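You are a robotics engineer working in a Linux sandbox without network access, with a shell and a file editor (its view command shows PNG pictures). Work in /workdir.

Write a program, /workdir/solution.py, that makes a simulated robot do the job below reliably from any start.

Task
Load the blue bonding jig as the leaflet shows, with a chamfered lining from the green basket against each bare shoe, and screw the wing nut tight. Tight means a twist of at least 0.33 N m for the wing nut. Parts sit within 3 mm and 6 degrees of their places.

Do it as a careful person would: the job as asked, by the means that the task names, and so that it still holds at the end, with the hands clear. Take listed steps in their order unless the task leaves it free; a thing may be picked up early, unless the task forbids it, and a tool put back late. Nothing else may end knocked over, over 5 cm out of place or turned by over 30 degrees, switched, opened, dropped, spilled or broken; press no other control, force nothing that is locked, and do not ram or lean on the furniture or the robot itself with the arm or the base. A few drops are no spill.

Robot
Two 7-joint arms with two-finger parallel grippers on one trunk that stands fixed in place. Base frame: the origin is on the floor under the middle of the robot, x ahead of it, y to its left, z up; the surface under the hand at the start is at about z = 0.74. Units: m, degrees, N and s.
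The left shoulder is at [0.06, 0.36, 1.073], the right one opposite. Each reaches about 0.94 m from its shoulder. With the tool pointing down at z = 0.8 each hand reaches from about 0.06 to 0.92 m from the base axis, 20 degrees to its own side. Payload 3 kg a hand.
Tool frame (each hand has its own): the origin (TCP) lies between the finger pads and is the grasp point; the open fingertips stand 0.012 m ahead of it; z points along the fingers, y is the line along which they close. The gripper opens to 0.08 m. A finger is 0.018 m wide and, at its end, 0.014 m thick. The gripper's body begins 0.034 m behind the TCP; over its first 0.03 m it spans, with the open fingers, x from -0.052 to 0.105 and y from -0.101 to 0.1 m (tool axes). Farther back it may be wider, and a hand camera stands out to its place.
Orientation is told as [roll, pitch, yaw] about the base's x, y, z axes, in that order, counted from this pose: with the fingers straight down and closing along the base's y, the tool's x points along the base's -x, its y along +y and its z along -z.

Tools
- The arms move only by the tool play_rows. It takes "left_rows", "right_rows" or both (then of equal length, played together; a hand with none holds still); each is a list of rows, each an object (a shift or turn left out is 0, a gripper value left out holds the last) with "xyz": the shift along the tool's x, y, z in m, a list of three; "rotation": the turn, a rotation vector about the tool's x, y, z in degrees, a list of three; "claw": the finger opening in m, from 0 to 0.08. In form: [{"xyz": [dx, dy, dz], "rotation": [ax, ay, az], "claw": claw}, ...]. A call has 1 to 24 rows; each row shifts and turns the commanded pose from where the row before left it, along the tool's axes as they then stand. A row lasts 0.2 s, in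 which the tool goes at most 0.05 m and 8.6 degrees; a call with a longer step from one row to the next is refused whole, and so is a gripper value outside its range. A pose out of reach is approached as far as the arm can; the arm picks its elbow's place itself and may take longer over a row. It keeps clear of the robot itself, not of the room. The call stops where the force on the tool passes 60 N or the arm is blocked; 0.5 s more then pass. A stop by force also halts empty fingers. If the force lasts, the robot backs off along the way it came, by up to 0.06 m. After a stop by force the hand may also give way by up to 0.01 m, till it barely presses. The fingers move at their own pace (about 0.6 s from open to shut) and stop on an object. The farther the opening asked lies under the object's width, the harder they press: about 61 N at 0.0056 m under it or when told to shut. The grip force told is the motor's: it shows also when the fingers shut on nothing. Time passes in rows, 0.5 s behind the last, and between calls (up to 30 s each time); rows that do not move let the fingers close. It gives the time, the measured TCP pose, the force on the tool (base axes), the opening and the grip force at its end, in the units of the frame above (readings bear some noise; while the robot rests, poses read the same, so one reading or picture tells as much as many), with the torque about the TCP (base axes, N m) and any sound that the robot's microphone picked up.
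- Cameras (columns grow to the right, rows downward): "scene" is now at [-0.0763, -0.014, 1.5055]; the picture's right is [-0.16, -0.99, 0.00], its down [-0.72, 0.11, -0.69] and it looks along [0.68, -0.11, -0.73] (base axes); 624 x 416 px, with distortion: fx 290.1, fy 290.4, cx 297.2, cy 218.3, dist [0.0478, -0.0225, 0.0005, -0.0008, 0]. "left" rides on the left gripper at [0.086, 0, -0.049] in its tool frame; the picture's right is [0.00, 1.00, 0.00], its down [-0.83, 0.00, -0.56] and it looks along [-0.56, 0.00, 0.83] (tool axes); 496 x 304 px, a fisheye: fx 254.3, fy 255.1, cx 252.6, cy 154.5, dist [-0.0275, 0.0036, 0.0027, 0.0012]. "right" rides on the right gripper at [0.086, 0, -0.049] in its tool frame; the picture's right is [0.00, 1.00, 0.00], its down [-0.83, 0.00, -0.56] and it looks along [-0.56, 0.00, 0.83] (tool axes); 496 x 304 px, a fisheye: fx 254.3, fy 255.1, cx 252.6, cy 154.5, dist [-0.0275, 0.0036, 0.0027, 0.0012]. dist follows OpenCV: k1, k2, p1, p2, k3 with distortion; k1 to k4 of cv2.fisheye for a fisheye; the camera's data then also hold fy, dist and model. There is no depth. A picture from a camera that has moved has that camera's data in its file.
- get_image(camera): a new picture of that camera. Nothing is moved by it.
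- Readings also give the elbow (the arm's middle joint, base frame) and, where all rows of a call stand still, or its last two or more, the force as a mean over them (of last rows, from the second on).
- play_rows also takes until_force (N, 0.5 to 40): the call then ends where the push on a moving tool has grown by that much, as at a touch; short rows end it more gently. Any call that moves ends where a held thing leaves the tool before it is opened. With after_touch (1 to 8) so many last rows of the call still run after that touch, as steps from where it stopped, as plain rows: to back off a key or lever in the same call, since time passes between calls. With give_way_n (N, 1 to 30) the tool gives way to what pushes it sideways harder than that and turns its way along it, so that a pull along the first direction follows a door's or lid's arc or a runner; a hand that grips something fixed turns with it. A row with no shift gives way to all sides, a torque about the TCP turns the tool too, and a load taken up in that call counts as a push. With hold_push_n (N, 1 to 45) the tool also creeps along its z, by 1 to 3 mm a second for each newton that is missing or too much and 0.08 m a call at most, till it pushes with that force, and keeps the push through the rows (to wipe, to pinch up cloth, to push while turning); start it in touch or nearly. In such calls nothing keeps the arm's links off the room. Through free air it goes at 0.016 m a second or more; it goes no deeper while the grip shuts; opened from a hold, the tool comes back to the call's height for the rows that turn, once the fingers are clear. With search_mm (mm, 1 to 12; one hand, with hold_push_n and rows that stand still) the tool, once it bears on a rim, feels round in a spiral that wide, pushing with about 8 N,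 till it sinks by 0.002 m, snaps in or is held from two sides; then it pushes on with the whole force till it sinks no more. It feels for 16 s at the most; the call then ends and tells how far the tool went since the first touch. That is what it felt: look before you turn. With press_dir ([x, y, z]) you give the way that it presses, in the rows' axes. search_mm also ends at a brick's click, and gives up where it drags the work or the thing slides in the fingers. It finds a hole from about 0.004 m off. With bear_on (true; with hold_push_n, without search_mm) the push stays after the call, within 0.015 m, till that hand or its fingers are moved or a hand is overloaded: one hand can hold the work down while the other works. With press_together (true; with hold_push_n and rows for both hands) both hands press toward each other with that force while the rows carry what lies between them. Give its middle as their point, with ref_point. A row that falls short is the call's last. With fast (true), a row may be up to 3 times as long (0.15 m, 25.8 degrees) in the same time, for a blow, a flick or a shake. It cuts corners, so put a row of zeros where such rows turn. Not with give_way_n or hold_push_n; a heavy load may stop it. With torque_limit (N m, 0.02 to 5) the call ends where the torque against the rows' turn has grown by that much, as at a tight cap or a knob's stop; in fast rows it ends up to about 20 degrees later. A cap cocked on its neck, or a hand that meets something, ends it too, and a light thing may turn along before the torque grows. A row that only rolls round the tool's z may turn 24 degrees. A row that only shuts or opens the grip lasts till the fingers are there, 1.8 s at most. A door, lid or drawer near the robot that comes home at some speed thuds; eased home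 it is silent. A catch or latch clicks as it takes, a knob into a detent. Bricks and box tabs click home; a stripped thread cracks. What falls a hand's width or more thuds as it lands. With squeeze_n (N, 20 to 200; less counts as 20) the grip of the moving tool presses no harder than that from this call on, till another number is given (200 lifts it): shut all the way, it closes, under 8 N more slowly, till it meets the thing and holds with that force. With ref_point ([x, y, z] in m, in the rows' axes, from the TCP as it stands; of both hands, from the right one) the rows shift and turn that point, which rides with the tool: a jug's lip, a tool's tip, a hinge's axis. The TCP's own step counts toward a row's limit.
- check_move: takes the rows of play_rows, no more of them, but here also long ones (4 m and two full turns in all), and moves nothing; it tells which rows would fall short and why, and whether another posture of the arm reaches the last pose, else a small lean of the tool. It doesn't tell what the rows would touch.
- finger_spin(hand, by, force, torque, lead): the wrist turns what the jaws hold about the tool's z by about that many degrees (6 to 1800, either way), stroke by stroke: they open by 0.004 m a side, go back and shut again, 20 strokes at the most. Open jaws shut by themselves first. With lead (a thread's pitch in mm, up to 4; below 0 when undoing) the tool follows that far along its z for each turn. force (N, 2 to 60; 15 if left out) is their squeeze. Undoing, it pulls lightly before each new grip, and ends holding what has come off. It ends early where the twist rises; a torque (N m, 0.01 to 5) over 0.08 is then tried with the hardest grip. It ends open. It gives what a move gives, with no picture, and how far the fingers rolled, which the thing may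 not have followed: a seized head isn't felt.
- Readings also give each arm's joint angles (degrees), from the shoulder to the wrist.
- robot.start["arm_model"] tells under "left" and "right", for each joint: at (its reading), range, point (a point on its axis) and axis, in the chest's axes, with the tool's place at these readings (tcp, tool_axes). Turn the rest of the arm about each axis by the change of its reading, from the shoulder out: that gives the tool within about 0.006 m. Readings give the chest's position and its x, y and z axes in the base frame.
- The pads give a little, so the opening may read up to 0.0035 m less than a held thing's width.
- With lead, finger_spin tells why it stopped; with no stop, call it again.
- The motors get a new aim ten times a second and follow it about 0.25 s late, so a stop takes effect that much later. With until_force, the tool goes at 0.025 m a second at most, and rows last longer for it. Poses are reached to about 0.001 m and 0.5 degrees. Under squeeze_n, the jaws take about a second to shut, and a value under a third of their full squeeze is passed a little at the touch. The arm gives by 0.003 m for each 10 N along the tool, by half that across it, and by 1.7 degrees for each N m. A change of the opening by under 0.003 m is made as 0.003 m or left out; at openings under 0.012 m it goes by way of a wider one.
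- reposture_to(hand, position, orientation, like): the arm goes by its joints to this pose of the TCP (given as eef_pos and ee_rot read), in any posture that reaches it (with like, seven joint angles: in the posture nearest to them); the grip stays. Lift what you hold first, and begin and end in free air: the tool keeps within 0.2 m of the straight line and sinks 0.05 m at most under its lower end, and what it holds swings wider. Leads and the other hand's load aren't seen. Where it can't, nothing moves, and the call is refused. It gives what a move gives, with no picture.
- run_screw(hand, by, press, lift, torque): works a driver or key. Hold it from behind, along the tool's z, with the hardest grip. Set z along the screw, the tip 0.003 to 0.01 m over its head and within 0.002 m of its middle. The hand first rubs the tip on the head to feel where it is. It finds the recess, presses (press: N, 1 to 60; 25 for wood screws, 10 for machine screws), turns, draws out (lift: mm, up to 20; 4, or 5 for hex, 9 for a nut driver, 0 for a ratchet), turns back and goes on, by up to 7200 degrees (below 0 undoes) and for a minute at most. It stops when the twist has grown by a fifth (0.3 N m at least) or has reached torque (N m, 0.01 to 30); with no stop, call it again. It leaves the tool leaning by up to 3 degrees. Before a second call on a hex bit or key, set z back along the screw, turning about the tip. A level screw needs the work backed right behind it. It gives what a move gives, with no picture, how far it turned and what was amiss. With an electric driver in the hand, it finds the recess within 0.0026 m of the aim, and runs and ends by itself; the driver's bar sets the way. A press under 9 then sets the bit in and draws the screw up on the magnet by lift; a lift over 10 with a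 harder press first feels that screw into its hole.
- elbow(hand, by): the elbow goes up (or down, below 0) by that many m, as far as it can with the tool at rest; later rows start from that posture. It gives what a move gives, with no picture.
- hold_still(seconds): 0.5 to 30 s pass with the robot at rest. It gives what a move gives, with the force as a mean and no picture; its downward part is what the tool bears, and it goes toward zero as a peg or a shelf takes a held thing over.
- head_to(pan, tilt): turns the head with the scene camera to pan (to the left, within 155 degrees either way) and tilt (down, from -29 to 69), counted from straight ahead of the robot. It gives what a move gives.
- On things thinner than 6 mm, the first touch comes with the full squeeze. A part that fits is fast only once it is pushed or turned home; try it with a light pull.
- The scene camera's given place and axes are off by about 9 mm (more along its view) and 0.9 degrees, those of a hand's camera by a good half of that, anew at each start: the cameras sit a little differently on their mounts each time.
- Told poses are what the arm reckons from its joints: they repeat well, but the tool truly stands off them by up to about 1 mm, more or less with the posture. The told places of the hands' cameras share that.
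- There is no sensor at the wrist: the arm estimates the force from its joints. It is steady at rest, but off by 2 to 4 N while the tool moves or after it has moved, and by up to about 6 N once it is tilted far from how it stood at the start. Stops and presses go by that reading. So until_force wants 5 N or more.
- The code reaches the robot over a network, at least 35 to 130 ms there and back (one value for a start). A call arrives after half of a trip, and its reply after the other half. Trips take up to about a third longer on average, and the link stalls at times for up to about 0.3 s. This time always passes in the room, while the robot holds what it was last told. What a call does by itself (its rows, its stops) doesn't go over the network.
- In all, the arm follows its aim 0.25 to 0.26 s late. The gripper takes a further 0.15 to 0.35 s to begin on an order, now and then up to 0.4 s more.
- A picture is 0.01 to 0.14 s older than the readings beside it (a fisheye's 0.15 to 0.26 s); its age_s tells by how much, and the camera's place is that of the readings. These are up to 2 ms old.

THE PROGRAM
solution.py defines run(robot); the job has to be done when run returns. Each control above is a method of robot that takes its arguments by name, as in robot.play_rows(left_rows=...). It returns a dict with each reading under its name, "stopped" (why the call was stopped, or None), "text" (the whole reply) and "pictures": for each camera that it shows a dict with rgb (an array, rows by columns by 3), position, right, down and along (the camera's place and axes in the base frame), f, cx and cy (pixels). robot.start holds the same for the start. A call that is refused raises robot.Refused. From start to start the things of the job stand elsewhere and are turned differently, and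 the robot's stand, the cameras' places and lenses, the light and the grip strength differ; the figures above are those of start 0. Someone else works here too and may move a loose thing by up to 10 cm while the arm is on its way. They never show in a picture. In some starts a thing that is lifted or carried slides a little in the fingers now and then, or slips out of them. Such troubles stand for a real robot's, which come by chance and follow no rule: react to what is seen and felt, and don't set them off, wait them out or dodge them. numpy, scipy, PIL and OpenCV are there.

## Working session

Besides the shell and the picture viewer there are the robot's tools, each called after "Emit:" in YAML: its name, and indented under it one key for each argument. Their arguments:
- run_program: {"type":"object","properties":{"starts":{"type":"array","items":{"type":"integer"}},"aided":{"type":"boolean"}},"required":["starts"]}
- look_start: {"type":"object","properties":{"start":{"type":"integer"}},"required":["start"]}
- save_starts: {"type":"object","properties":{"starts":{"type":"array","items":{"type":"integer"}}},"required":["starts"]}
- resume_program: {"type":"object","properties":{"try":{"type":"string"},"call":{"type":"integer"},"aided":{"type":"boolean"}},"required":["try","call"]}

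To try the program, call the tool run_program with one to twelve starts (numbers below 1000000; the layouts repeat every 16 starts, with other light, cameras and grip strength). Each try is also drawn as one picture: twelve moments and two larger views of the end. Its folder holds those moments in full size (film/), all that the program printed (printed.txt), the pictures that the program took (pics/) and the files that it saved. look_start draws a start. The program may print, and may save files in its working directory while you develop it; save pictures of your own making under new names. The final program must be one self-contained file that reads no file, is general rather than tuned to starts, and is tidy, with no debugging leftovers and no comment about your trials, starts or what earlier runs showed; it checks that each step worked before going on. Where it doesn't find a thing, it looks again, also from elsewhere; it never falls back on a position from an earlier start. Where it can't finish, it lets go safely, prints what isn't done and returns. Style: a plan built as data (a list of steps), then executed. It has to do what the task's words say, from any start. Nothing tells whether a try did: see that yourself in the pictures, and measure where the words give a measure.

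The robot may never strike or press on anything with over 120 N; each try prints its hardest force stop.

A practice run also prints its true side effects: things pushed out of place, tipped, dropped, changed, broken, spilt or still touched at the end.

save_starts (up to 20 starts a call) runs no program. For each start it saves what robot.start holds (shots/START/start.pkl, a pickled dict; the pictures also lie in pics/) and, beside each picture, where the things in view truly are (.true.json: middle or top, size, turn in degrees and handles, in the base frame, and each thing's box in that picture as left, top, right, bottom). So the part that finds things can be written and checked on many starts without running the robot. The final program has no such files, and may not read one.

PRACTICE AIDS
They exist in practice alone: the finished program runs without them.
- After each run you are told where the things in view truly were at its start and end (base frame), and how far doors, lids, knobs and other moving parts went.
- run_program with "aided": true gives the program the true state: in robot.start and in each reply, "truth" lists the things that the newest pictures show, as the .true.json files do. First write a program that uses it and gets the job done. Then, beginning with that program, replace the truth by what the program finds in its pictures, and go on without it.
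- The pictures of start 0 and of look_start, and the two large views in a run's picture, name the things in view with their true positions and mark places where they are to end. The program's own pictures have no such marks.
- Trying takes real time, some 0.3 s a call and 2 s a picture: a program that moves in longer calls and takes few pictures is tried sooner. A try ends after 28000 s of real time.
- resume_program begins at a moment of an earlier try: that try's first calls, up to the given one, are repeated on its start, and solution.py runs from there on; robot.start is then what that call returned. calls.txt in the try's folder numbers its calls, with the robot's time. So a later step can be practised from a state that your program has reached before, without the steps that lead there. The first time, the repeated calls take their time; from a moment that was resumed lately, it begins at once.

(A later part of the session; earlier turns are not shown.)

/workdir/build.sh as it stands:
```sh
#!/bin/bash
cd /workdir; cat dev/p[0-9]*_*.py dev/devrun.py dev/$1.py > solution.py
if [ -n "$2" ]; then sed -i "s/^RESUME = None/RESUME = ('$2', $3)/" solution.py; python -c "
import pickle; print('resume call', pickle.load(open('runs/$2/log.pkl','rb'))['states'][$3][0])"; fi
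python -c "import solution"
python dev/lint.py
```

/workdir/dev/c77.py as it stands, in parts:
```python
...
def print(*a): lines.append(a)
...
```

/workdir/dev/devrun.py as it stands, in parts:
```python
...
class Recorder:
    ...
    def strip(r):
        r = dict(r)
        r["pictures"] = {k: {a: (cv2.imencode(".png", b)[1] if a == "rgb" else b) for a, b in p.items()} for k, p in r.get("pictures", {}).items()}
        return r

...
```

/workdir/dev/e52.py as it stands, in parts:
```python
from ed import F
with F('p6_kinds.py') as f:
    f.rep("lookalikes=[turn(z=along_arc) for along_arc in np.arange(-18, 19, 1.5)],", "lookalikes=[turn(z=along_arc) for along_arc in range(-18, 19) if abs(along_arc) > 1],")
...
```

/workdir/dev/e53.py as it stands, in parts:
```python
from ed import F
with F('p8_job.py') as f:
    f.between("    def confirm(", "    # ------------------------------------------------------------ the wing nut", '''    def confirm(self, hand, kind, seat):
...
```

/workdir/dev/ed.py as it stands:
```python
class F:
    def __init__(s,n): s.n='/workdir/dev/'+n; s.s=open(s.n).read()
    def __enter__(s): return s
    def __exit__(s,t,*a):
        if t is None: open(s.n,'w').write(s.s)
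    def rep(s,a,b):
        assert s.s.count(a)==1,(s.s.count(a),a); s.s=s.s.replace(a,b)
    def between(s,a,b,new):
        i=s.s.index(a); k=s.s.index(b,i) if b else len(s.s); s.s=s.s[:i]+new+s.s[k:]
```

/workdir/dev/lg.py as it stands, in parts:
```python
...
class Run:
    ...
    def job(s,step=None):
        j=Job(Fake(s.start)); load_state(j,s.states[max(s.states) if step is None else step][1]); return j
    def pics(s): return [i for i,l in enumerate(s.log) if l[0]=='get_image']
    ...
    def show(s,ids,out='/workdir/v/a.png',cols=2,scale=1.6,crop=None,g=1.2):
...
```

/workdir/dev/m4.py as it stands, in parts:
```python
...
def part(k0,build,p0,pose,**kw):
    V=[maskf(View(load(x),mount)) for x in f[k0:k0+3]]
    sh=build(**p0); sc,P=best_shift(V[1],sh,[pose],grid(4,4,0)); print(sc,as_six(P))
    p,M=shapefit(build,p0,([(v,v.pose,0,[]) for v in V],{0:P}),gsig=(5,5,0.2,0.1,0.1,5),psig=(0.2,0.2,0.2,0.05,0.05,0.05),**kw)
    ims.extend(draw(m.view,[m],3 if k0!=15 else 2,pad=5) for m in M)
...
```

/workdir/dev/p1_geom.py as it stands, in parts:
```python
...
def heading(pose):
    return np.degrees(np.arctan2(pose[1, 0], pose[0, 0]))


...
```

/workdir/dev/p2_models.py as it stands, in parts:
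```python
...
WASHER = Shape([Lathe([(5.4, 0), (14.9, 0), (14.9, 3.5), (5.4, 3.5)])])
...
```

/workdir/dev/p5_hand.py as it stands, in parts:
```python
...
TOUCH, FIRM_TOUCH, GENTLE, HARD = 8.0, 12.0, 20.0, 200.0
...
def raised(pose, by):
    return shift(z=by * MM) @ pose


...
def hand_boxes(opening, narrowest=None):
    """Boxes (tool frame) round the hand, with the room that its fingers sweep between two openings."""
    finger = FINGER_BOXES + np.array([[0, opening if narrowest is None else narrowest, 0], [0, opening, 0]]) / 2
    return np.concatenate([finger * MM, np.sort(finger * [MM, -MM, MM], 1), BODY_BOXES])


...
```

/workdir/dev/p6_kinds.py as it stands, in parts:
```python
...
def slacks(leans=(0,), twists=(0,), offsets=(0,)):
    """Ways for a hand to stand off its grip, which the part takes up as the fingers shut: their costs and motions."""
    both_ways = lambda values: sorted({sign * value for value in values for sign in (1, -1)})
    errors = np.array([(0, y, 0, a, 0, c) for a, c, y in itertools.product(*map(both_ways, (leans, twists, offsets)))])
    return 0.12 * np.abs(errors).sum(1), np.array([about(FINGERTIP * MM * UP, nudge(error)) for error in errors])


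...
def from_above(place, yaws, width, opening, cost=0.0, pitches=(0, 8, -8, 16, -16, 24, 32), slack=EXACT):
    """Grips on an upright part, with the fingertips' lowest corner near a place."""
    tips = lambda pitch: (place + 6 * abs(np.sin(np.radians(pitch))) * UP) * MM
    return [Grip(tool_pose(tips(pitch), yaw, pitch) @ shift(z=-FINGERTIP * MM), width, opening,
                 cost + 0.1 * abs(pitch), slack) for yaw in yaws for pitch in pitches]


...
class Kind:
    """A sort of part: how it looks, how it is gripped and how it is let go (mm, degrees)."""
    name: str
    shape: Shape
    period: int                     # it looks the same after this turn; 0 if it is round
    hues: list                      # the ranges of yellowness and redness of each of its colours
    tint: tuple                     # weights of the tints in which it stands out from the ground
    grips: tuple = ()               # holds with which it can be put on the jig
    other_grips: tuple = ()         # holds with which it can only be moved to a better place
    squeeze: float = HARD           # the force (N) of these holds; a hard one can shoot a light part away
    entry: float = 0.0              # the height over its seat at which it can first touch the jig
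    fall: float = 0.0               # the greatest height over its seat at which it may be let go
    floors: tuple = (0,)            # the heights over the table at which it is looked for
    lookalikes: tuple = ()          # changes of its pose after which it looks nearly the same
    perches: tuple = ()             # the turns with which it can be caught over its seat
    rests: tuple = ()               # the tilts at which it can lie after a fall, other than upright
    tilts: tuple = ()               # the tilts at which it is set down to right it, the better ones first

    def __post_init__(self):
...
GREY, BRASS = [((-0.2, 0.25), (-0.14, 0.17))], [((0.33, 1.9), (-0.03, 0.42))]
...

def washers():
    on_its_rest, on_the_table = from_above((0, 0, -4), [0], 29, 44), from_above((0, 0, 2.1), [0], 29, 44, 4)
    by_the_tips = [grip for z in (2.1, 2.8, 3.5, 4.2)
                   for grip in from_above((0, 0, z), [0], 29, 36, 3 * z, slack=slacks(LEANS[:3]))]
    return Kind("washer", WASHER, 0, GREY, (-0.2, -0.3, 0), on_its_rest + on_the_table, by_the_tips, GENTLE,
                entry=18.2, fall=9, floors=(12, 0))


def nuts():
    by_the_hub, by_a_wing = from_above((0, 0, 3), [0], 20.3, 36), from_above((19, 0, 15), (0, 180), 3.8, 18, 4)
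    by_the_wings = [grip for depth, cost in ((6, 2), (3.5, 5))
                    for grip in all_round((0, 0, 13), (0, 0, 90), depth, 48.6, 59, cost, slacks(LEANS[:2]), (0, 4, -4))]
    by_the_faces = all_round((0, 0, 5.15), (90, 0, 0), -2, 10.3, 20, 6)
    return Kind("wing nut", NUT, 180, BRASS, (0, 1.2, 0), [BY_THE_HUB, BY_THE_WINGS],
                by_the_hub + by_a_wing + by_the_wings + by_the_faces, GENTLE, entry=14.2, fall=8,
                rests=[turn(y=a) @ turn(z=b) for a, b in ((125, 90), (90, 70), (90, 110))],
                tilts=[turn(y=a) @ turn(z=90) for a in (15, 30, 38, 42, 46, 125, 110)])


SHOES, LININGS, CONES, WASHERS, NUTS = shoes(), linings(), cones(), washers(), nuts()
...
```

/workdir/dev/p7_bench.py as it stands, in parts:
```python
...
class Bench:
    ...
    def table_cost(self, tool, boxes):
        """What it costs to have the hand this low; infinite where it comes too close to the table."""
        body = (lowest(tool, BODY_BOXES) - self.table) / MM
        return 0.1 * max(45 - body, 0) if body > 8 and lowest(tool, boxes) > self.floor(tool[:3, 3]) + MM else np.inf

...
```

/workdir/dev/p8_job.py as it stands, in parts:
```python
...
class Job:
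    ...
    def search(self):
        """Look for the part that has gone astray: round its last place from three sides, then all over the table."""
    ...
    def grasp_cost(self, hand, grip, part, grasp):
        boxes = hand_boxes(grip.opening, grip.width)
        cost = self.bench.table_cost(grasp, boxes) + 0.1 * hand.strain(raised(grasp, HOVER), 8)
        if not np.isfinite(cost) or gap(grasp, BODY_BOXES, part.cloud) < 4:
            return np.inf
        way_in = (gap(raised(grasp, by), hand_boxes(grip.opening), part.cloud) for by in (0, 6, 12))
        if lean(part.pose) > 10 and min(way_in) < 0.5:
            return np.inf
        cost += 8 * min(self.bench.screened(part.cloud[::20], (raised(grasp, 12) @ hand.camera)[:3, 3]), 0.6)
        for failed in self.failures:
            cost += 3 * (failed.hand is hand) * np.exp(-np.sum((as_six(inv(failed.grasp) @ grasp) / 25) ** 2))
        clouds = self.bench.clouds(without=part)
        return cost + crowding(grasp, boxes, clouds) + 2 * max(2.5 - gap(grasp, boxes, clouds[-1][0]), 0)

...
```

```bash
cd /workdir; awk '/== step 10/{f=1} /== step 11/{f=0} f' runs/065_start136/dbg.txt | cut -c1-170 | sed 's/^   \[\([0-9]*\)\] picture/p\1/' | paste -sd'|' | sed 's/|DBG/\n/g'; cat dev/pp.py
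```

```text
== step 10 put the washer on the cone call 188 cpu 85
 choose right [0.   0.   3.75] 44 lean 0 0 16 16|p190
 again washer 1.66 [-0.36  0.85 -0.17 -0.   -0.   -0.  ]|p192
 close 0.9 241 [ 0.12 -0.31 -0.22  0.   -0.   -0.  ]
 grasp off [-0.02 -0.   -0.55  0.11  0.1   0.38] 0.0
 width 20.6|Trouble: the grip missed the washer.|p200|p202|p204
 fallen 1.65 [517. -61. 756.] 1; 0.95 [597.  -6. 776.] 19!; 0.77 [593.  -8. 779.] 2;
 choose right [0.  0.  2.1] 36 lean 1 0 10 0|p206
 again washer 1.7 [ 0.1   1.03  0.16 -0.3  -0.69 -0.  ]|p208
 close 0.9 246 [-0.77  0.21  0.09 -0.28 -0.03 -0.  ]
 grasp off [ 0.39  0.28  0.47  0.13  0.07 -0.11] 0.0
 width 21.7|Trouble: the grip missed the washer.|p216|p218|p220
 fallen 1.54 [521. -56. 752.] 29; 1.13 [523. -55. 750.] 0!; 0.83 [592.  -8. 780.] 2;
 shove basket right False [-28.66  27.9    0.  ] [0. 0.] [559.59  47.64 818.96] (90.77515080444446, array([ 0., -0.,  0.]))
 shoved [-0.26  0.47 -0.46] [0.1 0.1 1.1] 0.0|p227
 survey [0.44 0.16 0.74] [('wing nut', 1.94)]|p229|p231
 basket 2 1.72 [445.45 160.14] 45.65565586180869 [-7.19 -2.51 -0.26  0.   -0.   -1.78]|Trouble: no hand can bring the washer to its seat.|p236|p238|p240
 fallen 1.57 [521. -57. 753.] 29; 1.28 [523. -56. 751.] 1!; 0.76 [591.  -8. 780.] 1;
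 choose right [0.   0.   4.34] 36 lean 29 0 21 8|p242
 again washer 1.46 [ 0.69  0.56  0.19  0.37  0.38 -0.  ]|p244
 close 0.82 246 [-0.17 -0.18  0.   -0.04 -0.29  0.  ]
 grasp off [ 0.03 -0.3  -0.14 -0.1  -0.19 -0.25] 0.0
 width 20.799999999999997|Trouble: the grip missed the washer.|p254|p256|p258
 fallen 1.48 [518. -54. 751.] 26; 1.20 [519. -53. 752.] 1; 1.08 [597.  -7. 775.] 11!;
 choose right [0.   0.   3.75] 36 lean 26 0 13 16|p260
 again washer 1.49 [ 0.08  0.89  0.38 -0.62  1.24  0.01]|p262
 close 0.77 146 [-0.04 -0.46 -0.26  0.02  0.04 -0.  ]
 grasp off [-0.14  0.4  -0.13  0.    0.1  -0.08] 0.0
 width 20.6|Trouble: the grip missed the washer.|p273|p275|p277
 fallen 1.46 [512. -50. 747.] 3; 0.98 [595.  -7. 777.] 12!; 0.75 [593.  -8. 779.] 0;
 choose right [0.  0.  2.1] 44 lean 3 0 3 0
 choose right [0.  0.  2.1] 44 lean 3 0 3 0
 shove washer right True [ 20.65 -21.76   0.  ] [0. 0.] [512.51 -41.48 767.95] (43.501628303276675, array([20., -0.,  0.]))
 shoved [ 0.18  0.84 -2.45] [-1.5  4.7  7.2] 0.0|Trouble: no hand can bring the washer to its seat.|p288|p290|p292
 fallen 1.46 [534. -74. 747.] 2; 0.89 [597.  -6. 774.] 21!; 0.73 [593.  -9. 780.] 2;
 choose right [0.   0.   2.94] 44 lean 2 0 10 8|p294
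 again washer 1.32 [0.7  0.59 0.93 0.86 0.19 0.  ]|p296
 close 0.48 248 [-0.57  0.01 -0.59 -0.03  0.27 -0.  ]
 grasp off [-0.12  0.23 -0.15  0.08 -0.18  0.09] 0.0
 width 28.400000000000002|p304
 held 0.51 226 [-0.19 -0.1  -0.08  0.12  2.16 -0.  ]
 held 0.88 223 [-2.45 -0.02  0.02 -0.27 11.85 -0.  ]
 held 0.84 211 [-1.47  0.02 -0.79 -0.23 12.96  0.99]
 held 0.88 221 [-2.44 -0.05  0.02 -0.33 11.82  4.  ]
 held 0.85 211 [-1.46 -0.04 -0.78 -0.39 12.95  7.  ]
 held 0.89 222 [-2.46  0.01  0.03 -0.16 11.82 -4.02]
 held 0.86 212 [-1.49  0.08 -0.76 -0.   12.89 -6.02]
 held 0.88 222 [-2.44 -0.08  0.02 -0.43 11.82  8.01]
 held 0.87 211 [-1.5  -0.   -0.75 -0.28 12.88  2.99]
 held 0.89 221 [-2.44  0.04  0.03 -0.05 11.77 -8.02]
 held 0.86 212 [ -1.47   0.14  -0.77   0.18  12.85 -12.02]
 line up [-0.64  0.04 -0.04 -0.22 -0.02  0.07] [-3.33 -0.8   0.29 -0.39 13.07  3.17]|p306
 held 0.64 223 [-0.26  0.07 -0.11 -0.11  2.33 -0.01]
 held 0.84 218 [-2.54  0.06  0.09 -0.3  12.1  -0.04]
 held 0.83 214 [-1.65  0.05 -0.56 -0.37 12.81  2.98]
 held 0.84 218 [-2.52  0.04  0.09 -0.39 12.08  3.97]
 held 0.83 214 [-1.65  0.06 -0.56 -0.38 12.81  2.98]
 held 0.85 220 [-2.54  0.1   0.1  -0.18 12.07 -4.05]
 held 0.83 214 [-1.65  0.11 -0.56 -0.18 12.8  -3.02]
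 held 0.84 221 [-2.52  0.01  0.09 -0.45 12.08  7.98]
 held 0.83 214 [-1.66  0.06 -0.56 -0.39 12.81  2.98]
 held 0.85 219 [-2.54  0.13  0.1  -0.11 12.02 -8.06]
 held 0.84 214 [ -1.64   0.2   -0.56   0.07  12.72 -12.04]
 line up [-0.46 -0.47  0.09 -0.14  0.08  0.07] [ -0.26  -0.07   0.02  -1.12  -0.1  -14.97]|p308
 held 0.57 224 [-0.23 -0.11 -0.05  0.27  2.56  0.02]
 held 0.88 218 [-2.38  0.14  0.03 -0.09 12.05 -0.06]
 held 0.86 213 [-1.58  0.1  -0.61 -0.27 12.87  2.98]
 held 0.88 218 [-2.4   0.1   0.04 -0.21 12.03  3.96]
 held 0.88 210 [-1.56  0.08 -0.63 -0.4  12.89  6.98]
 held 0.87 219 [-2.38  0.17  0.03  0.02 12.04 -4.07]
 held 0.87 211 [-1.53  0.09 -0.68 -0.54 13.02  0.97]
 held 0.88 219 [-2.38  0.08  0.03 -0.27 12.02  7.96]
 held 0.86 212 [-1.58  0.11 -0.61 -0.29 12.87  2.97]
 held 0.88 218 [-2.4   0.2   0.04  0.08 12.01 -8.08]
 held 0.87 212 [ -1.57   0.25  -0.6    0.19  12.77 -12.04]
 line up [ 0.39  0.37 -0.46 -0.05  0.11 -0.15] [ 0.76  0.71 -0.07  1.59  0.06 18.77]
 lowered 0.3 0.3912094906046715 [-0.1  0.9  0.1]|p316
 seated washer 0.88 [ 0.45 -0.39  0.15 -0.18  0.08 -0.  ] 0.6149086184596384 0.19485726838995668
import sys,glob,cv2,numpy as np
ims=[]
for i in sys.argv[2:]:
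    f=glob.glob(f'/workdir/runs/{sys.argv[1]}/pics/{int(i):03d}_*.png')[0]; p=cv2.imread(f)[::-1,::-1].copy()
    p=cv2.resize(p,(546,334) if len(sys.argv)>6 else (794,486),interpolation=cv2.INTER_CUBIC); cv2.putText(p,i,(4,18),0,0.6,(0,255,255),2); ims.append(p)
c=3 if len(sys.argv)>6 else 2
while len(ims)%c: ims.append(ims[0]*0)
cv2.imwrite('/workdir/v/a.png',np.vstack([np.hstack(ims[i:i+c]) for i in range(0,len(ims),c)]))
```

```bash
cd /workdir; python dev/pp.py 065_start136 190 192 200 202 204 208 216 218 220; grep -n "^REST\|^WASHER" -A3 dev/p2_models.py
```

```text
26:WASHER = Shape([Lathe([(5.4, 0), (14.9, 0), (14.9, 3.5), (5.4, 3.5)])])
27-WING = polygon([(9, 0.8), (16.7, 3.5), (24.4, 12.1), (23.8, 19), (21.3, 21.6), (16, 21.6), (9, 11.3)])
28-NUT = Shape([Lathe([(5.2, 0), (10.4, 0), (10.4, 10.1), (5.2, 10.1)])]
29-            + [Prism(WING, -2, 2, place=turn(z=a) @ turn(x=90)) for a in (0, 180)])
30:REST = Shape([block((-21.6, 21.6), (-21.8, 21.8), (0, 3.2)), block((-21.6, 21.6), (-7.2, 7.2), (3.2, 11.5))])
31-BASKET = Shape([Prism(rounded(145.7, 98.9, 35), 71, 75, [rounded(140, 93.2, 29)])])
32-
33-FINGER = Shape([Prism(polygon([(-0.4, 10.4), (-0.4, -4.8), (7.65, -4.8), (18.3, -21.6), (12.1, -21.6), (12.1, -36),Traceback (most recent call last):
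  File "/workdir/dev/pp.py", line 4, in <module>
    f=glob.glob(f'/workdir/runs/{sys.argv[1]}/pics/{int(i):03d}_*.png')[0]; p=cv2.imread(f)[::-1,::-1].copy()
      ~~~~~~~~~~~~~~~~~~~~~~~~~~~~~~~~~~~~~~~~~~~~~~~~~~~~~~~~~~~~~~~~~^^^
IndexError: list index out of range
```

View /workdir/v/a.png

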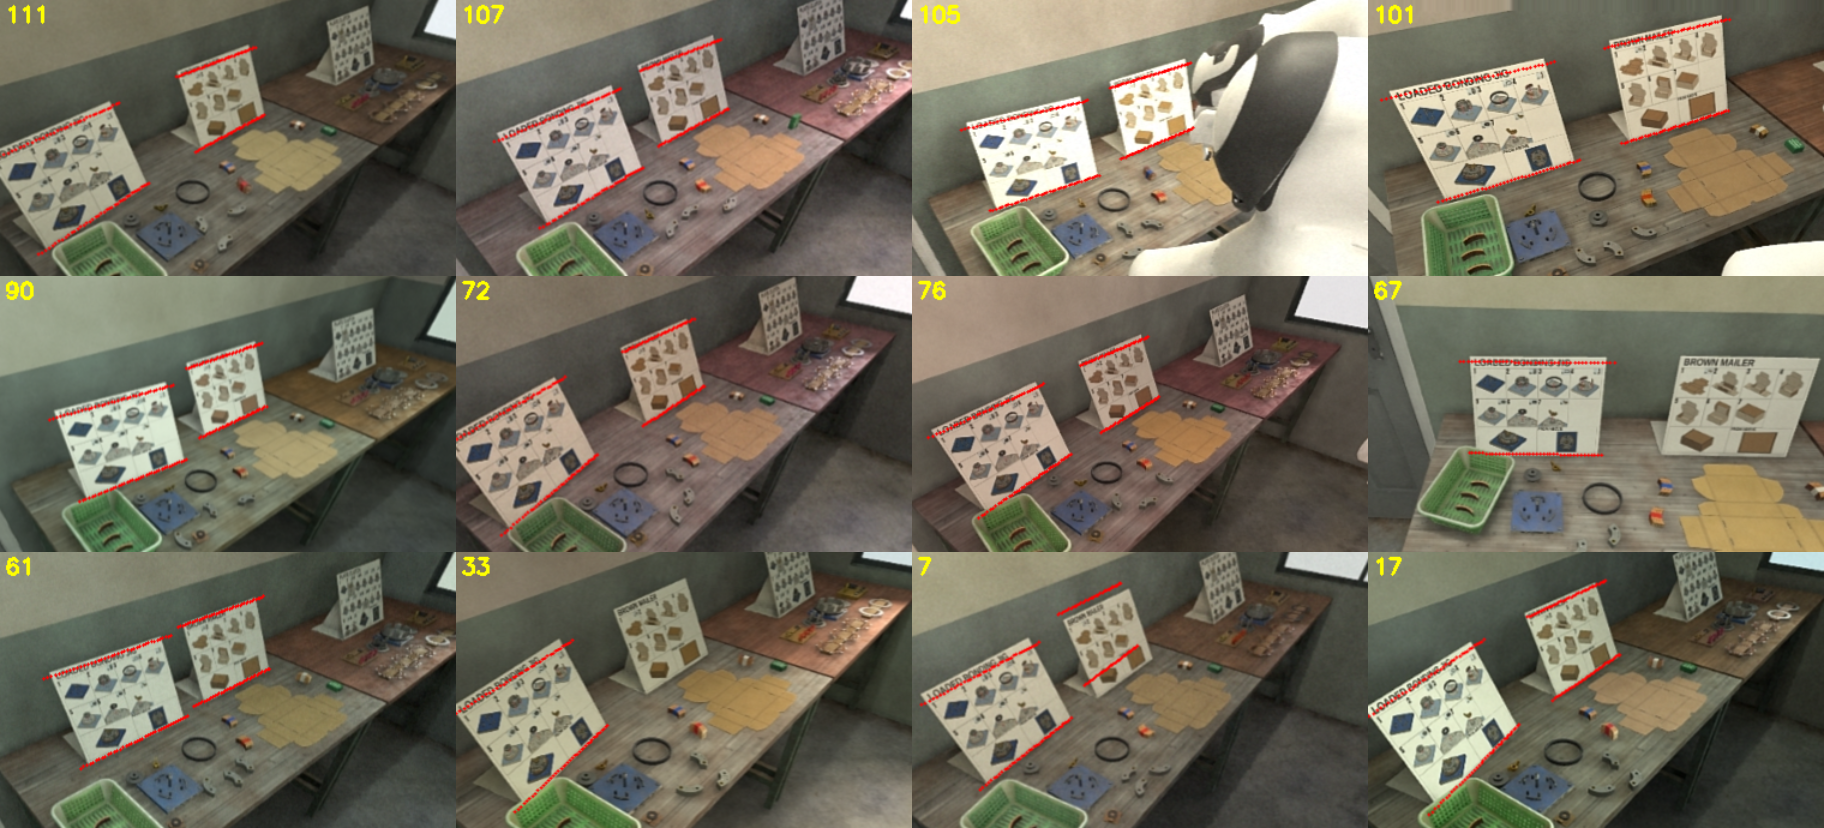

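```bash
cd /workdir; ls runs/065_start136/pics | grep png | tr '\n' ' ' | sed 's/_right.png//g'; echo; sed -n 12,40p dev/lg.py; for r in runs/065_*; do echo -n "$r "; awk '/== step 10/{f=1} /== step 11/{f=0} f' $r/dbg.txt | grep choose | head -1; done
```

```text
000_left.png 000 000_scene.png 004_scene.png 007 010 013 016 018 021 023 026 028 031 033 043 052 055 057 065 074 077 079 088 098 101 103 112 121 124 126 129 138 145 148 150 152 162 168 176 178 181 183 189 198 200 203 205 211 221 223 226 234 236 238 241 243 251 253 256 264 266 268 273 275 277 280 282 292 294 296 299 301 312 314 317 329 331 333 336 338 346 348 350 359 361 363 369 380 437 
        j=Job(Fake(s.start)); load_state(j,s.states[max(s.states) if step is None else step][1]); return j
    def pics(s): return [i for i,l in enumerate(s.log) if l[0]=='get_image']
    def view(s,i,step=None):
        j=s.job(step); side=s.log[i][1]['camera']; r=unstrip(s.log[i][2])
        if side=='scene': return View(r['pictures'][side])
        h=[h for h in j.hands if h.side==side][0]
        k=i
        while side+'_grip_width' not in s.log[k][2]: k-=1
        h.read(s.log[k][2])
        class R:
            def get_image(self,camera): return r
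        h.robot=R(); return h.look()
    def show(s,ids,out='/workdir/v/a.png',cols=2,scale=1.6,crop=None,g=1.2):
        ims=[]
        for i in ids:
            p=list(unstrip(s.log[i][2])['pictures'].values())[0]['rgb'][:,:,::-1]
            if s.log[i][1].get('camera')!='scene': p=p[::-1,::-1]
            else: p=cv2.resize(p,(496,304))
            if crop: p=p[crop[1]:crop[3],crop[0]:crop[2]]
            p=cv2.resize(gain(p,g),None,fx=scale,fy=scale,interpolation=cv2.INTER_CUBIC); cv2.putText(p,str(i),(4,18),0,0.6,(0,255,255),2); ims.append(p)
        mont(ims,out,cols,1,False)
runs/065_start126 DBG choose right [ 0.  0. -4.] 44 lean 0 0 0 0
runs/065_start127 DBG choose left [ 0.  0. -4.] 44 lean 0 0 0 0
runs/065_start128 DBG choose right [ 0.  0. -4.] 44 lean 0 0 0 0
runs/065_start129 DBG choose left [ 0.  0. -4.] 44 lean 0 0 0 0
runs/065_start130 DBG choose right [ 0.    0.   -3.16] 44 lean 0 0 8 8
runs/065_start131 DBG choose right [ 0.  0. -4.] 44 lean 0 0 0 0
runs/065_start132 DBG choose right [ 0.  0. -4.] 44 lean 0 0 0 0
runs/065_start133 DBG choose right [ 0.  0. -4.] 44 lean 0 0 0 0
runs/065_start134 DBG choose right [ 0.  0. -4.] 44 lean 0 0 0 0
runs/065_start135 DBG choose left [ 0.  0. -4.] 44 lean 0 0 0 0
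runs/065_start136 DBG choose right [0.   0.   3.75] 44 lean 0 0 16 16
runs/065_start137 DBG choose right [ 0.    0.   -3.16] 44 lean 0 0 8 8
```

```bash
cd /workdir/dev; export OMP_NUM_THREADS=1 OPENBLAS_NUM_THREADS=1; cat > c95.py <<'E'
from lg import *
np.set_printoptions(precision=3,suppress=True,linewidth=170)
r=Run('065_start136'); print(r.pics()[:14])
for s in (2,10,11):
    b=r.job(s).bench
    print(s,'rest',None if b.rest is None else (b.rest[:3,3],heading(b.rest)),[(p.kind.name,p.middle) for p in b.loose if p.kind is WASHERS], b.table)
r.show([r.pics()[9],190,192,200,202,204,208,216,218],cols=3,scale=1.25)
E
python c95.py
```

```text
[3, 5, 7, 9, 11, 13, 15, 17, 19, 21, 23, 25, 33, 41]
2 rest (array([ 0.518, -0.067,  0.743]), np.float64(36.70921180032912)) [('washer', array([ 0.516, -0.066,  0.757]))] 0.7433599774092864
10 rest (array([ 0.518, -0.067,  0.743]), np.float64(36.70921180032912)) [('washer', array([ 0.516, -0.066,  0.757]))] 0.7433599774092864
11 rest (array([ 0.527, -0.1  ,  0.744]), np.float64(143.34146390361735)) [] 0.7433599774092864
```

View /workdir/v/a.png

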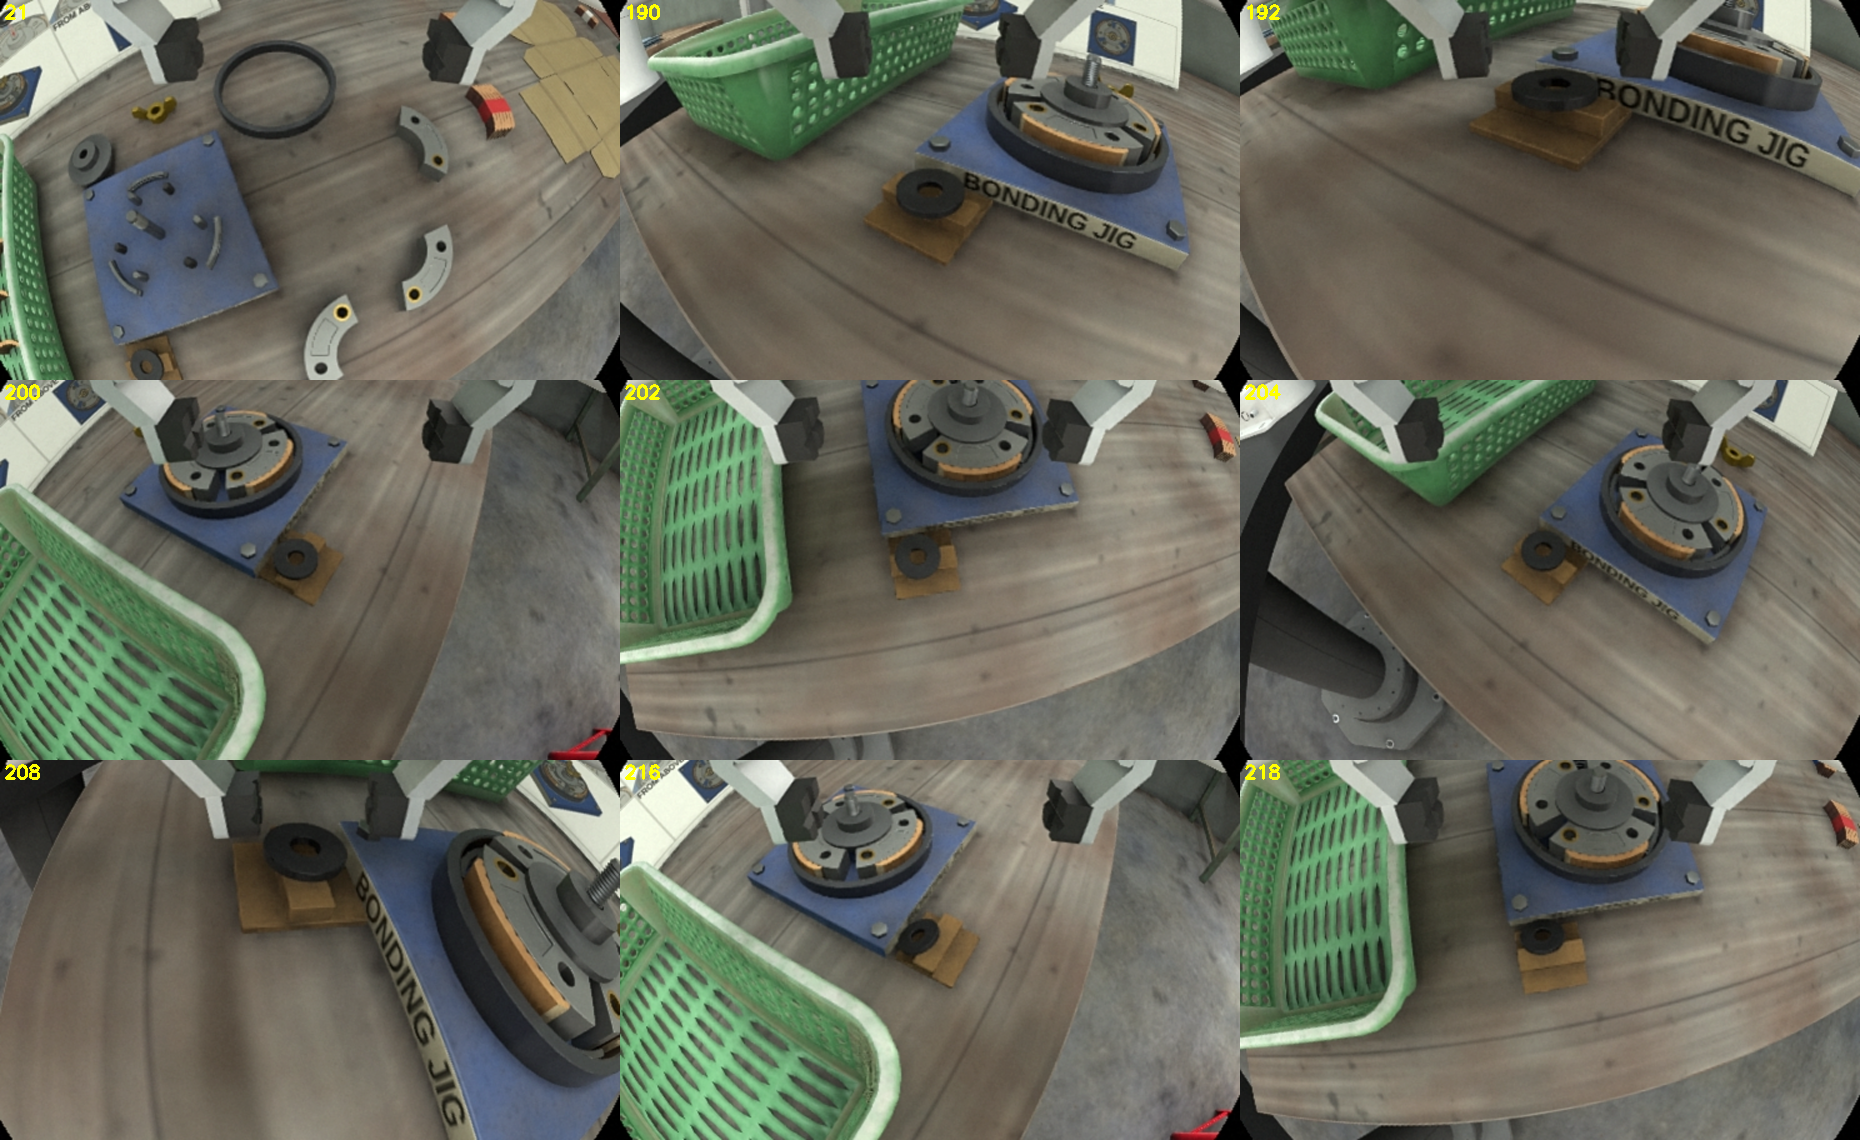

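```bash
cd /workdir; sed -n 33,37p dev/p2_models.py; python - <<'E'
import glob,re,collections
rows=collections.defaultdict(list)
for f in sorted(glob.glob('runs/*/dbg.txt')):
    if int(f[5:8])<25: continue
    ch=None;kind=None;off=None
    for l in open(f):
        if l.startswith('DBG choose'): ch=l
        elif l.startswith('DBG again'): kind=l.split()[2]
        elif l.startswith('DBG grasp off'): off=re.findall(r'-?\d+\.\d*',l)
        elif l.startswith('DBG width') and kind=='washer' and ch:
            m=re.search(r'\[(.*?)\] (\S+) lean (.*)',ch)
            if not m: continue
            z=float(m[1].split()[2]); w=float(l.split()[2]); le=m[3].split()
            rows[(z,m[2])].append((f[5:-8].replace('start',''),le[0],le[2] if len(le)>2 else '',off[2],round(w,1)))
for k,v in sorted(rows.items()):
    print(k,len(v),'missed',sum(not 25<x[-1]<32 for x in v)); 
    if k[0]>0: print('    ',' '.join('/'.join(map(str,x)) for x in v))
E
```

```text
FINGER = Shape([Prism(polygon([(-0.4, 10.4), (-0.4, -4.8), (7.65, -4.8), (18.3, -21.6), (12.1, -21.6), (12.1, -36),
                               (25.9, -36), (25.9, -20.85), (13.8, -3.0), (13.8, 10.4)]), -8.45, 8.45,
                      place=turn(z=90) @ turn(x=90))],
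               [along((x, 8.9, -4.8), (x, 8.9, 10.4)) for x in (-8.45, 8.45)])
(-4.0, '44') 55 missed 0
(-3.16, '44') 11 missed 0
(-2.5, '44') 9 missed 0
(-2.35, '44') 1 missed 0
(-1.66, '44') 1 missed 0
(2.1, '36') 1 missed 1
     065_136/1/10/0.47/21.7
(2.1, '44') 5 missed 0
     029_32/6/6/0.23/28.1 032_39/0/0/-0.07/28.3 037_41/0/0/-0.15/27.8 046_77/0/0/-0.05/28.3 060_108/0/0/-0.34/28.3
(2.94, '36') 2 missed 2
     036_41/16/7/-2.97/21.1 046_72/1/13/-0.29/21.0
(2.94, '44') 6 missed 0
     028_24/0/8/-0.54/28.1 030_40/0/8/-0.08/27.9 046_72/0/8/-0.43/27.7 051_72/0/8/0.8/28.5 058_104/0/8/0.09/27.9 065_136/2/10/-0.15/28.4
(3.75, '36') 1 missed 1
     065_136/26/13/-0.13/20.6
(3.75, '44') 5 missed 1
     032_43/1/15/-0.02/27.8 039_56/0/16/-0.1/27.8 053_88/0/16/0.45/27.7 058_104/0/16/0.21/27.6 065_136/0/16/-0.55/20.6
(4.34, '36') 1 missed 1
     065_136/29/21/-0.14/20.8
(5.15, '36') 1 missed 0
     037_41/0/16/-0.02/27.8
```

```bash
cd /workdir/dev; export OMP_NUM_THREADS=1 OPENBLAS_NUM_THREADS=1; python - <<'E'
from ed import F
with F('p6_kinds.py') as f:
    f.between('def washers():','def nuts():','''def washers():
    on_its_rest = from_above((0, 0, -4), [0], 29, 44)
    on_the_table = from_above((0, 0, 0.4), [0], 29, 44, 4, (0, 8, -8, 16, -16, 24))
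    by_the_tips = [grip for z, tilt in ((0.4, 0), (0.4, 5), (1.2, 0), (2, 0))
                   for grip in from_above((0, 0, z), [0], 29, 36, 5 + 3 * z, (0, 8, -8, 14, -14), slacks([tilt]))]
    return Kind("washer", WASHER, 0, GREY, (-0.2, -0.3, 0), on_its_rest + on_the_table, by_the_tips, GENTLE,
                graze=1.7, entry=18.2, fall=9, floors=(12, 0))


''')
    f.rep('''    entry: float = 0.0 ''','''    graze: float = 0.0              # how much closer than usual the fingertips may come to what it lies on
    entry: float = 0.0 ''')
with F('p8_job.py') as f:
    f.rep('''        boxes = hand_boxes(grip.opening, grip.width)
        cost = self.bench.table_cost(grasp''','''        boxes, grasp = hand_boxes(grip.opening, grip.width), raised(grasp, part.kind.graze)
        cost = self.bench.table_cost(grasp''')
E
cat t3.py; cd ..; ls -d runs/*start{24,40,56,72,88,104,120}; ./build.sh t3 065_start136 10
```

```text
RESUME = None
def run(robot):
    import pickle, time, traceback
    np.set_printoptions(precision=2, suppress=True, linewidth=170, legacy="1.25")
    rec, states, first = Recorder(robot), {}, 0
    try:
        if RESUME:
            old = pickle.load(open(f"/workdir/runs/{RESUME[0]}/log.pkl", "rb")); first = RESUME[1]
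            rec.n = old["states"][first][0]; rec.log = old["log"][:rec.n + 1]; rec.start = unstrip(rec.log[0][2]); states = {k: v for k, v in old["states"].items() if k < first}
        job = Job(rec)
        if RESUME: load_state(job, old["states"][first][1])
        if first == 99: first = max(states)
        result = "ALL DONE"
        for i, (words, *step) in list(enumerate(PLAN))[first:]:
            states[i] = rec.n, dump_state(job)
            print("== step", i, words, "call", rec.n, "cpu", round(time.process_time()))
            if not job.carry_out(*step):
                result = "NOT DONE " + words; break
        states[99] = rec.n, dump_state(job)
        job.withdraw()
    except Exception:
        print(traceback.format_exc()); result = "CRASH " + traceback.format_exc()[-300:]
    finally:
        pickle.dump(dict(log=rec.log, states=states), open("log.pkl", "wb"))
    print(result)
runs/021_start24
runs/022_start24
runs/023_start24
runs/028_start24
runs/030_start40
runs/039_start56
runs/041_start56
runs/042_start56
runs/046_start72
runs/051_start72
runs/053_start88
runs/058_start104
runs/061_start120
resume call 188
unused {'WING'}
```

```bash
cd /workdir; sed -n 186,192p runs/065_start136/calls.txt | cut -c1-150; cat dev/devrun.py | sed -n 1,70p
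```

```text
186 337.2 s play_rows
187 338.8 s play_rows
188 338.9 s get_image
189 343.2 s play_rows
190 343.3 s get_image
191 345.1 s play_rows
192 345.1 s get_image


import builtins
_LOG = []
def print(*a):
    line = " ".join(map(str, a)); _LOG.append(line)
    open("dbg.txt", "a").write(line + "\n")
    if not line.startswith(("DBG", "==", "   [")): builtins.print(line[:400])


class Recorder:
    def __init__(self, robot):
        self.robot, self.start, self.Refused, self.log, self.n = robot, robot.start, robot.Refused, [], 0
        self.log.append(("start", {}, self.strip(robot.start)))

    @staticmethod
    def strip(r):
        r = dict(r)
        r["pictures"] = {k: {a: (cv2.imencode(".png", b)[1] if a == "rgb" else b) for a, b in p.items()} for k, p in r.get("pictures", {}).items()}
        return r

    def __getattr__(self, name):
        def call(**kw):
            r = getattr(self.robot, name)(**kw)
            self.n += 1
            self.log.append((name, kw, self.strip(r)))
            if r.get("stopped"): print("   [%d] stopped:" % self.n, r["stopped"])
            if name == "get_image": print("   [%d] picture" % self.n)
            odd = [l for l in r.get("text", "").splitlines() if not l.startswith(("left_", "right_", "chest", "head", "time", "taken", "left joints", "right joints", "stopped"))]
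            if odd: print("   [%d]" % self.n, odd)
            return r
        return call


def dump_state(job):
    b = job.bench
    P = lambda p: p and (p.kind.name, p.pose, p.quality, p.tumbled)
    return dict(jig=b.jig, table=b.table, basket=P(b.basket), rest=b.rest, boards=b.boards, loose=[P(p) for p in b.loose], placed=[P(p) for p in b.placed],
                ground=list(b.ground), astray=P(b.astray), active=job.active and job.active.side, hands=[(h.mount, h.calibrated, h.aim, h.pose, h.opening) for h in job.hands])


def load_state(job, s):
    b = job.bench
    K = {k.name: k for k in (SHOES, RINGS, LININGS, CONES, WASHERS, NUTS, BASKETS)}
    P = lambda p: p and Part(K[p[0]], *p[1:])
    b.jig, b.table, b.basket, b.rest, b.boards, b.ground = s["jig"], s["table"], P(s["basket"]), s["rest"], s["boards"], list(s.get("ground", s.get("vacated")))
    b.astray = P(s.get("astray"))
    b.loose, b.placed = [P(p) for p in s["loose"]], [P(p) for p in s["placed"]]
    for h, x in zip(job.hands, s["hands"]):
        h.mount, h.calibrated, h.aim, h.pose, h.opening = x
        if h.side == s["active"]: job.active = h


def unstrip(r):
    r = dict(r)
    r["pictures"] = {k: {a: (cv2.imdecode(b, -1) if a == "rgb" else b) for a, b in p.items()} for k, p in r.get("pictures", {}).items()}
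    return r
```

Emit:
resume_program:
  try: "065_start136"
  call: 188

```text
start 136: the program ran to its end; ended at 523 s after 96 calls; force stops 0; side effects: none; picture: runs/066_start136/film.png
truly, at the start (base frame, m): clamp ring middle [0.798, -0.065, 0.75], turned 128.0 degrees; spreader cone middle [0.657, 0.085, 0.756], turned 135.0 degrees; chamfered lining middle [0.435, 0.091, 0.756], turned 40.0 degrees; bare clutch shoe middle [0.592, -0.189, 0.753], turned 94.0 degrees; chamfered lining middle [0.466, 0.137, 0.756], turned 47.0 degrees; bare clutch shoe middle [0.781, -0.218, 0.753], turned -46.0 degrees; chamfered lining middle [0.512, 0.169, 0.756], turned 54.0 degrees; bare clutch shoe middle [0.669, -0.246, 0.753], turned -101.0 degrees; thick washer middle [0.516, -0.065, 0.757], turned 131.0 degrees; wing nut middle [0.731, 0.041, 0.755], turned 124.0 degrees; green basket middle [0.471, 0.135, 0.781], turned 46.0 degrees; leaflet middle [0.8, 0.264, 0.876], turned -38.0 degrees; washer rest middle [0.516, -0.065, 0.749], turned -49.0 degrees
truly, at the end (base frame, m): clamp ring middle [0.622, -0.034, 0.764], turned 142.0 degrees; spreader cone middle [0.622, -0.034, 0.777], turned 58.0 degrees; chamfered lining middle [0.589, -0.065, 0.767], turned -137.0 degrees; bare clutch shoe middle [0.615, -0.002, 0.767], turned 104.0 degrees; chamfered lining middle [0.611, 0.012, 0.767], turned 105.0 degrees; bare clutch shoe middle [0.654, -0.042, 0.767], turned -16.0 degrees; chamfered lining middle [0.667, -0.047, 0.767], turned -18.0 degrees; bare clutch shoe middle [0.599, -0.056, 0.767], turned -136.0 degrees; thick washer middle [0.623, -0.034, 0.792], turned 122.0 degrees; wing nut middle [0.622, -0.034,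 0.806], turned 164.0 degrees; door lever middle [0.59, 0.765, 1.024], turned to -0.0 degrees (shut 0.0, open 40.0); door middle [0.391, 0.974, 1.002], turned to 0.0 degrees (shut 0.0, open 100.0)
truly, parts that move: door lever turns from 0 (shut) to 40 (open) degrees: -0 at the start, -0 to -0 on the way, -0 at the end; door turns from 0 (shut) to 100 (open) degrees: 0 at the start, 0 to 0 on the way, 0 at the end; brown mailer left inner wall turns from 90 (shut) to 0 (open) degrees: 0 at the start, 0 to 0 on the way, 0 at the end; brown mailer left wall top turns from 90 (shut) to 0 (open) degrees: 0 at the start, 0 to 0 on the way, 0 at the end; brown mailer left outer wall turns from 90 (shut) to 0 (open) degrees: 0 at the start, 0 to 0 on the way, 0 at the end; brown mailer left back ear turns from 90 (shut) to 0 (open) degrees: 0 at the start, 0 to 0 on the way, 0 at the end
ALL DONE
```

```bash
cd /workdir; awk '/== step 10/{f=1} /== step 11/{f=0} f' runs/066_start136/dbg.txt | grep -v picture | cut -c1-140; python - <<'E'
import glob,re,collections
rows=collections.defaultdict(list)
for f in sorted(glob.glob('runs/*/dbg.txt')):
    if int(f[5:8])<40: continue
    ch=None;kind=None;cur=None
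    for l in open(f):
        if l.startswith('DBG choose'): ch=l
        elif l.startswith('DBG again'): kind=l.split()[2]
        elif l.startswith('DBG grasp off') and ch:
            m=re.search(r'\[(.*?)\] (\S+) lean (.*)',ch)
            if not m: continue
            p=[abs(round(float(x))) for x in m[1].split()]; le=[int(x) for x in m[3].split()]
            cur=[f[5:-8].replace('start',''),'ok']; rows[(kind,'up' if le[0]<10 else 'tilted',m[2],tuple(p) if le[0]<10 else '')].append(cur)
        elif l.startswith('Trouble') and cur: cur[1]=l[9:34].replace('the ',''); cur=None
        elif 'DROP' in l: cur=None
        elif l.startswith('== step'): cur=None
for k,v in sorted(rows.items(),key=str):
    bad=[x for x in v if x[1]!='ok']
    print(*k,'n',len(v),'|','; '.join(a+' '+b.strip() for a,b in bad))
E
```

```text
== step 10 put the washer on the cone call 188 cpu 1
DBG choose right [0.   0.   2.05] 44 lean 0 0 16 16
DBG again washer 1.65 [-0.24  0.46 -0.12  0.   -0.   -0.  ]
DBG close 0.93 241 [-0.16  0.18  0.16  0.   -0.   -0.  ]
DBG grasp off [ 0.29 -0.36  0.53  0.1   0.1  -0.  ] 0.0
DBG width 28.299999999999997
DBG held 0.83 203 [-0.05  0.01  0.06 -0.03  0.17  0.01]
DBG held 0.83 203 [-0.05  0.01  0.06 -0.03  0.17  0.01]
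DBG line up [ 0.15  0.02 -0.09 -0.18  0.12  0.04] [-0.   -0.24  0.   -0.19  0.17  0.14]
DBG lowered 0.3 1.4024179857926589 [ 0.2  1.5 -0.1]
DBG seated washer 0.85 [ 0.03 -0.39 -0.31 -0.48  0.19  0.  ] 0.4904560583653705 0.5159616746917021
clamp up 24 (0, 58, 4) n 38 | 
clamp up 24 (0, 58, 5) n 1 | 
clamp up 24 (0, 58, 6) n 9 | 043_64 right arm was held up
clamp up 24 (0, 58, 7) n 9 | 065_129 right arm was held up
clamp up 24 (0, 58, 8) n 1 | 
lining tilted 32  n 15 | 050_78 right hand has no cle; 050_79 DROP.; 050_79 no grip brings lining; 050_79 no hand can bring lin; 059_106 lining has moved.; 059_107 lining is not where i
lining tilted 50  n 7 | 050_79 grip missed linin; 050_80 DROP.; 057_101 grip missed linin; 059_107 grip missed linin
lining tilted 68  n 24 | 050_80 right hand has no cle; 050_80 no grip brings lining; 057_101 right arm was held up; 059_108 no grip brings lining
lining tilted 80.0  n 3 | 050_79 DROP.; 059_108 grip missed linin
lining up 10 (52, 0, 15) n 1 | 
lining up 12.5 (48, 19, 12) n 1 | 
lining up 12.5 (52, 0, 12) n 6 | 059_106 DROP.; 059_106 fingers met something; 059_106 fingers met something; 059_106 fingers met something
lining up 22 (48, 19, 11) n 2 | 
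lining up 22 (48, 19, 12) n 11 | 059_106 DROP.
lining up 22 (51, 11, 11) n 1 | 050_79 lining is not on its
lining up 22 (51, 11, 12) n 17 | 059_110 DROP.
lining up 22 (51, 11, 13) n 1 | 
lining up 22 (52, 0, 11) n 13 | 
lining up 22 (52, 0, 12) n 153 | 043_63 grip missed linin; 043_64 right arm was held up; 046_73 right arm was held up; 047_69 lining is not on its; 047_69 lining is not on its; 048_75 right arm was held up; 050_78 right hand has no cle; 050_79 lining is not on its; 050_79 DROP.; 050_80 DROP.; 052_82 lining is not on its; 052_82 lining is not on its; 052_83 lining is not on its; 059_107 DROP.; 059_107 DROP.; 059_108 DROP.; 059_108 DROP.; 059_110 DROP.; 059_111 DROP.; 059_111 DROP.; 065_127 lining is not on its
lining up 22 (52, 0, 13) n 1 | 
lining up 70 (52, 0, 13) n 1 | 
shoe tilted 80.0  n 1 | 
shoe up 80.0 (30, 0, 10) n 139 | 046_75 right arm was held up; 048_75 right arm was held up; 051_73 right arm was held up; 058_112 right arm was held up
shoe up 80.0 (30, 0, 11) n 19 | 
shoe up 80.0 (30, 0, 12) n 3 | 
shoe up 80.0 (30, 0, 14) n 9 | 
shoe up 80.0 (30, 0, 15) n 4 | 
spreader up 44 (0, 0, 18) n 40 | 055_101 right arm was held up
spreader up 44 (0, 0, 19) n 6 | 
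spreader up 44 (0, 0, 20) n 3 | 
spreader up 44 (0, 0, 21) n 1 | 
washer tilted 36  n 2 | 065_136 grip missed washe; 065_136 grip missed washe
washer up 36 (0, 0, 2) n 1 | 065_136 grip missed washe
washer up 36 (0, 0, 3) n 1 | 046_72 grip missed washe
washer up 44 (0, 0, 2) n 3 | 
washer up 44 (0, 0, 3) n 11 | 046_72 right arm was held up
washer up 44 (0, 0, 4) n 39 | 046_70 fingers met something; 058_104 right arm was held up; 065_136 grip missed washe
wing up 18 (19, 0, 15) n 6 | 
wing up 18 (19, 0, 16) n 3 | 
wing up 18 (19, 0, 17) n 1 | 
wing up 36 (0, 0, 3) n 38 | 
wing up 58 (0, 0, 10) n 2 | 
wing up 58 (0, 4, 9) n 1 | 
wing up 59 (0, 1, 7) n 1 | 
wing up 59 (0, 2, 7) n 1 | 
wing up 59 (0, 5, 12) n 1 | 
wing up 60 (0, 1, 11) n 1 | 
wing up 60 (0, 2, 11) n 3 | 
wing up 62 (0, 0, 7) n 3 | 
wing up 62 (0, 0, 8) n 9 | 043_62 right arm was held up
```

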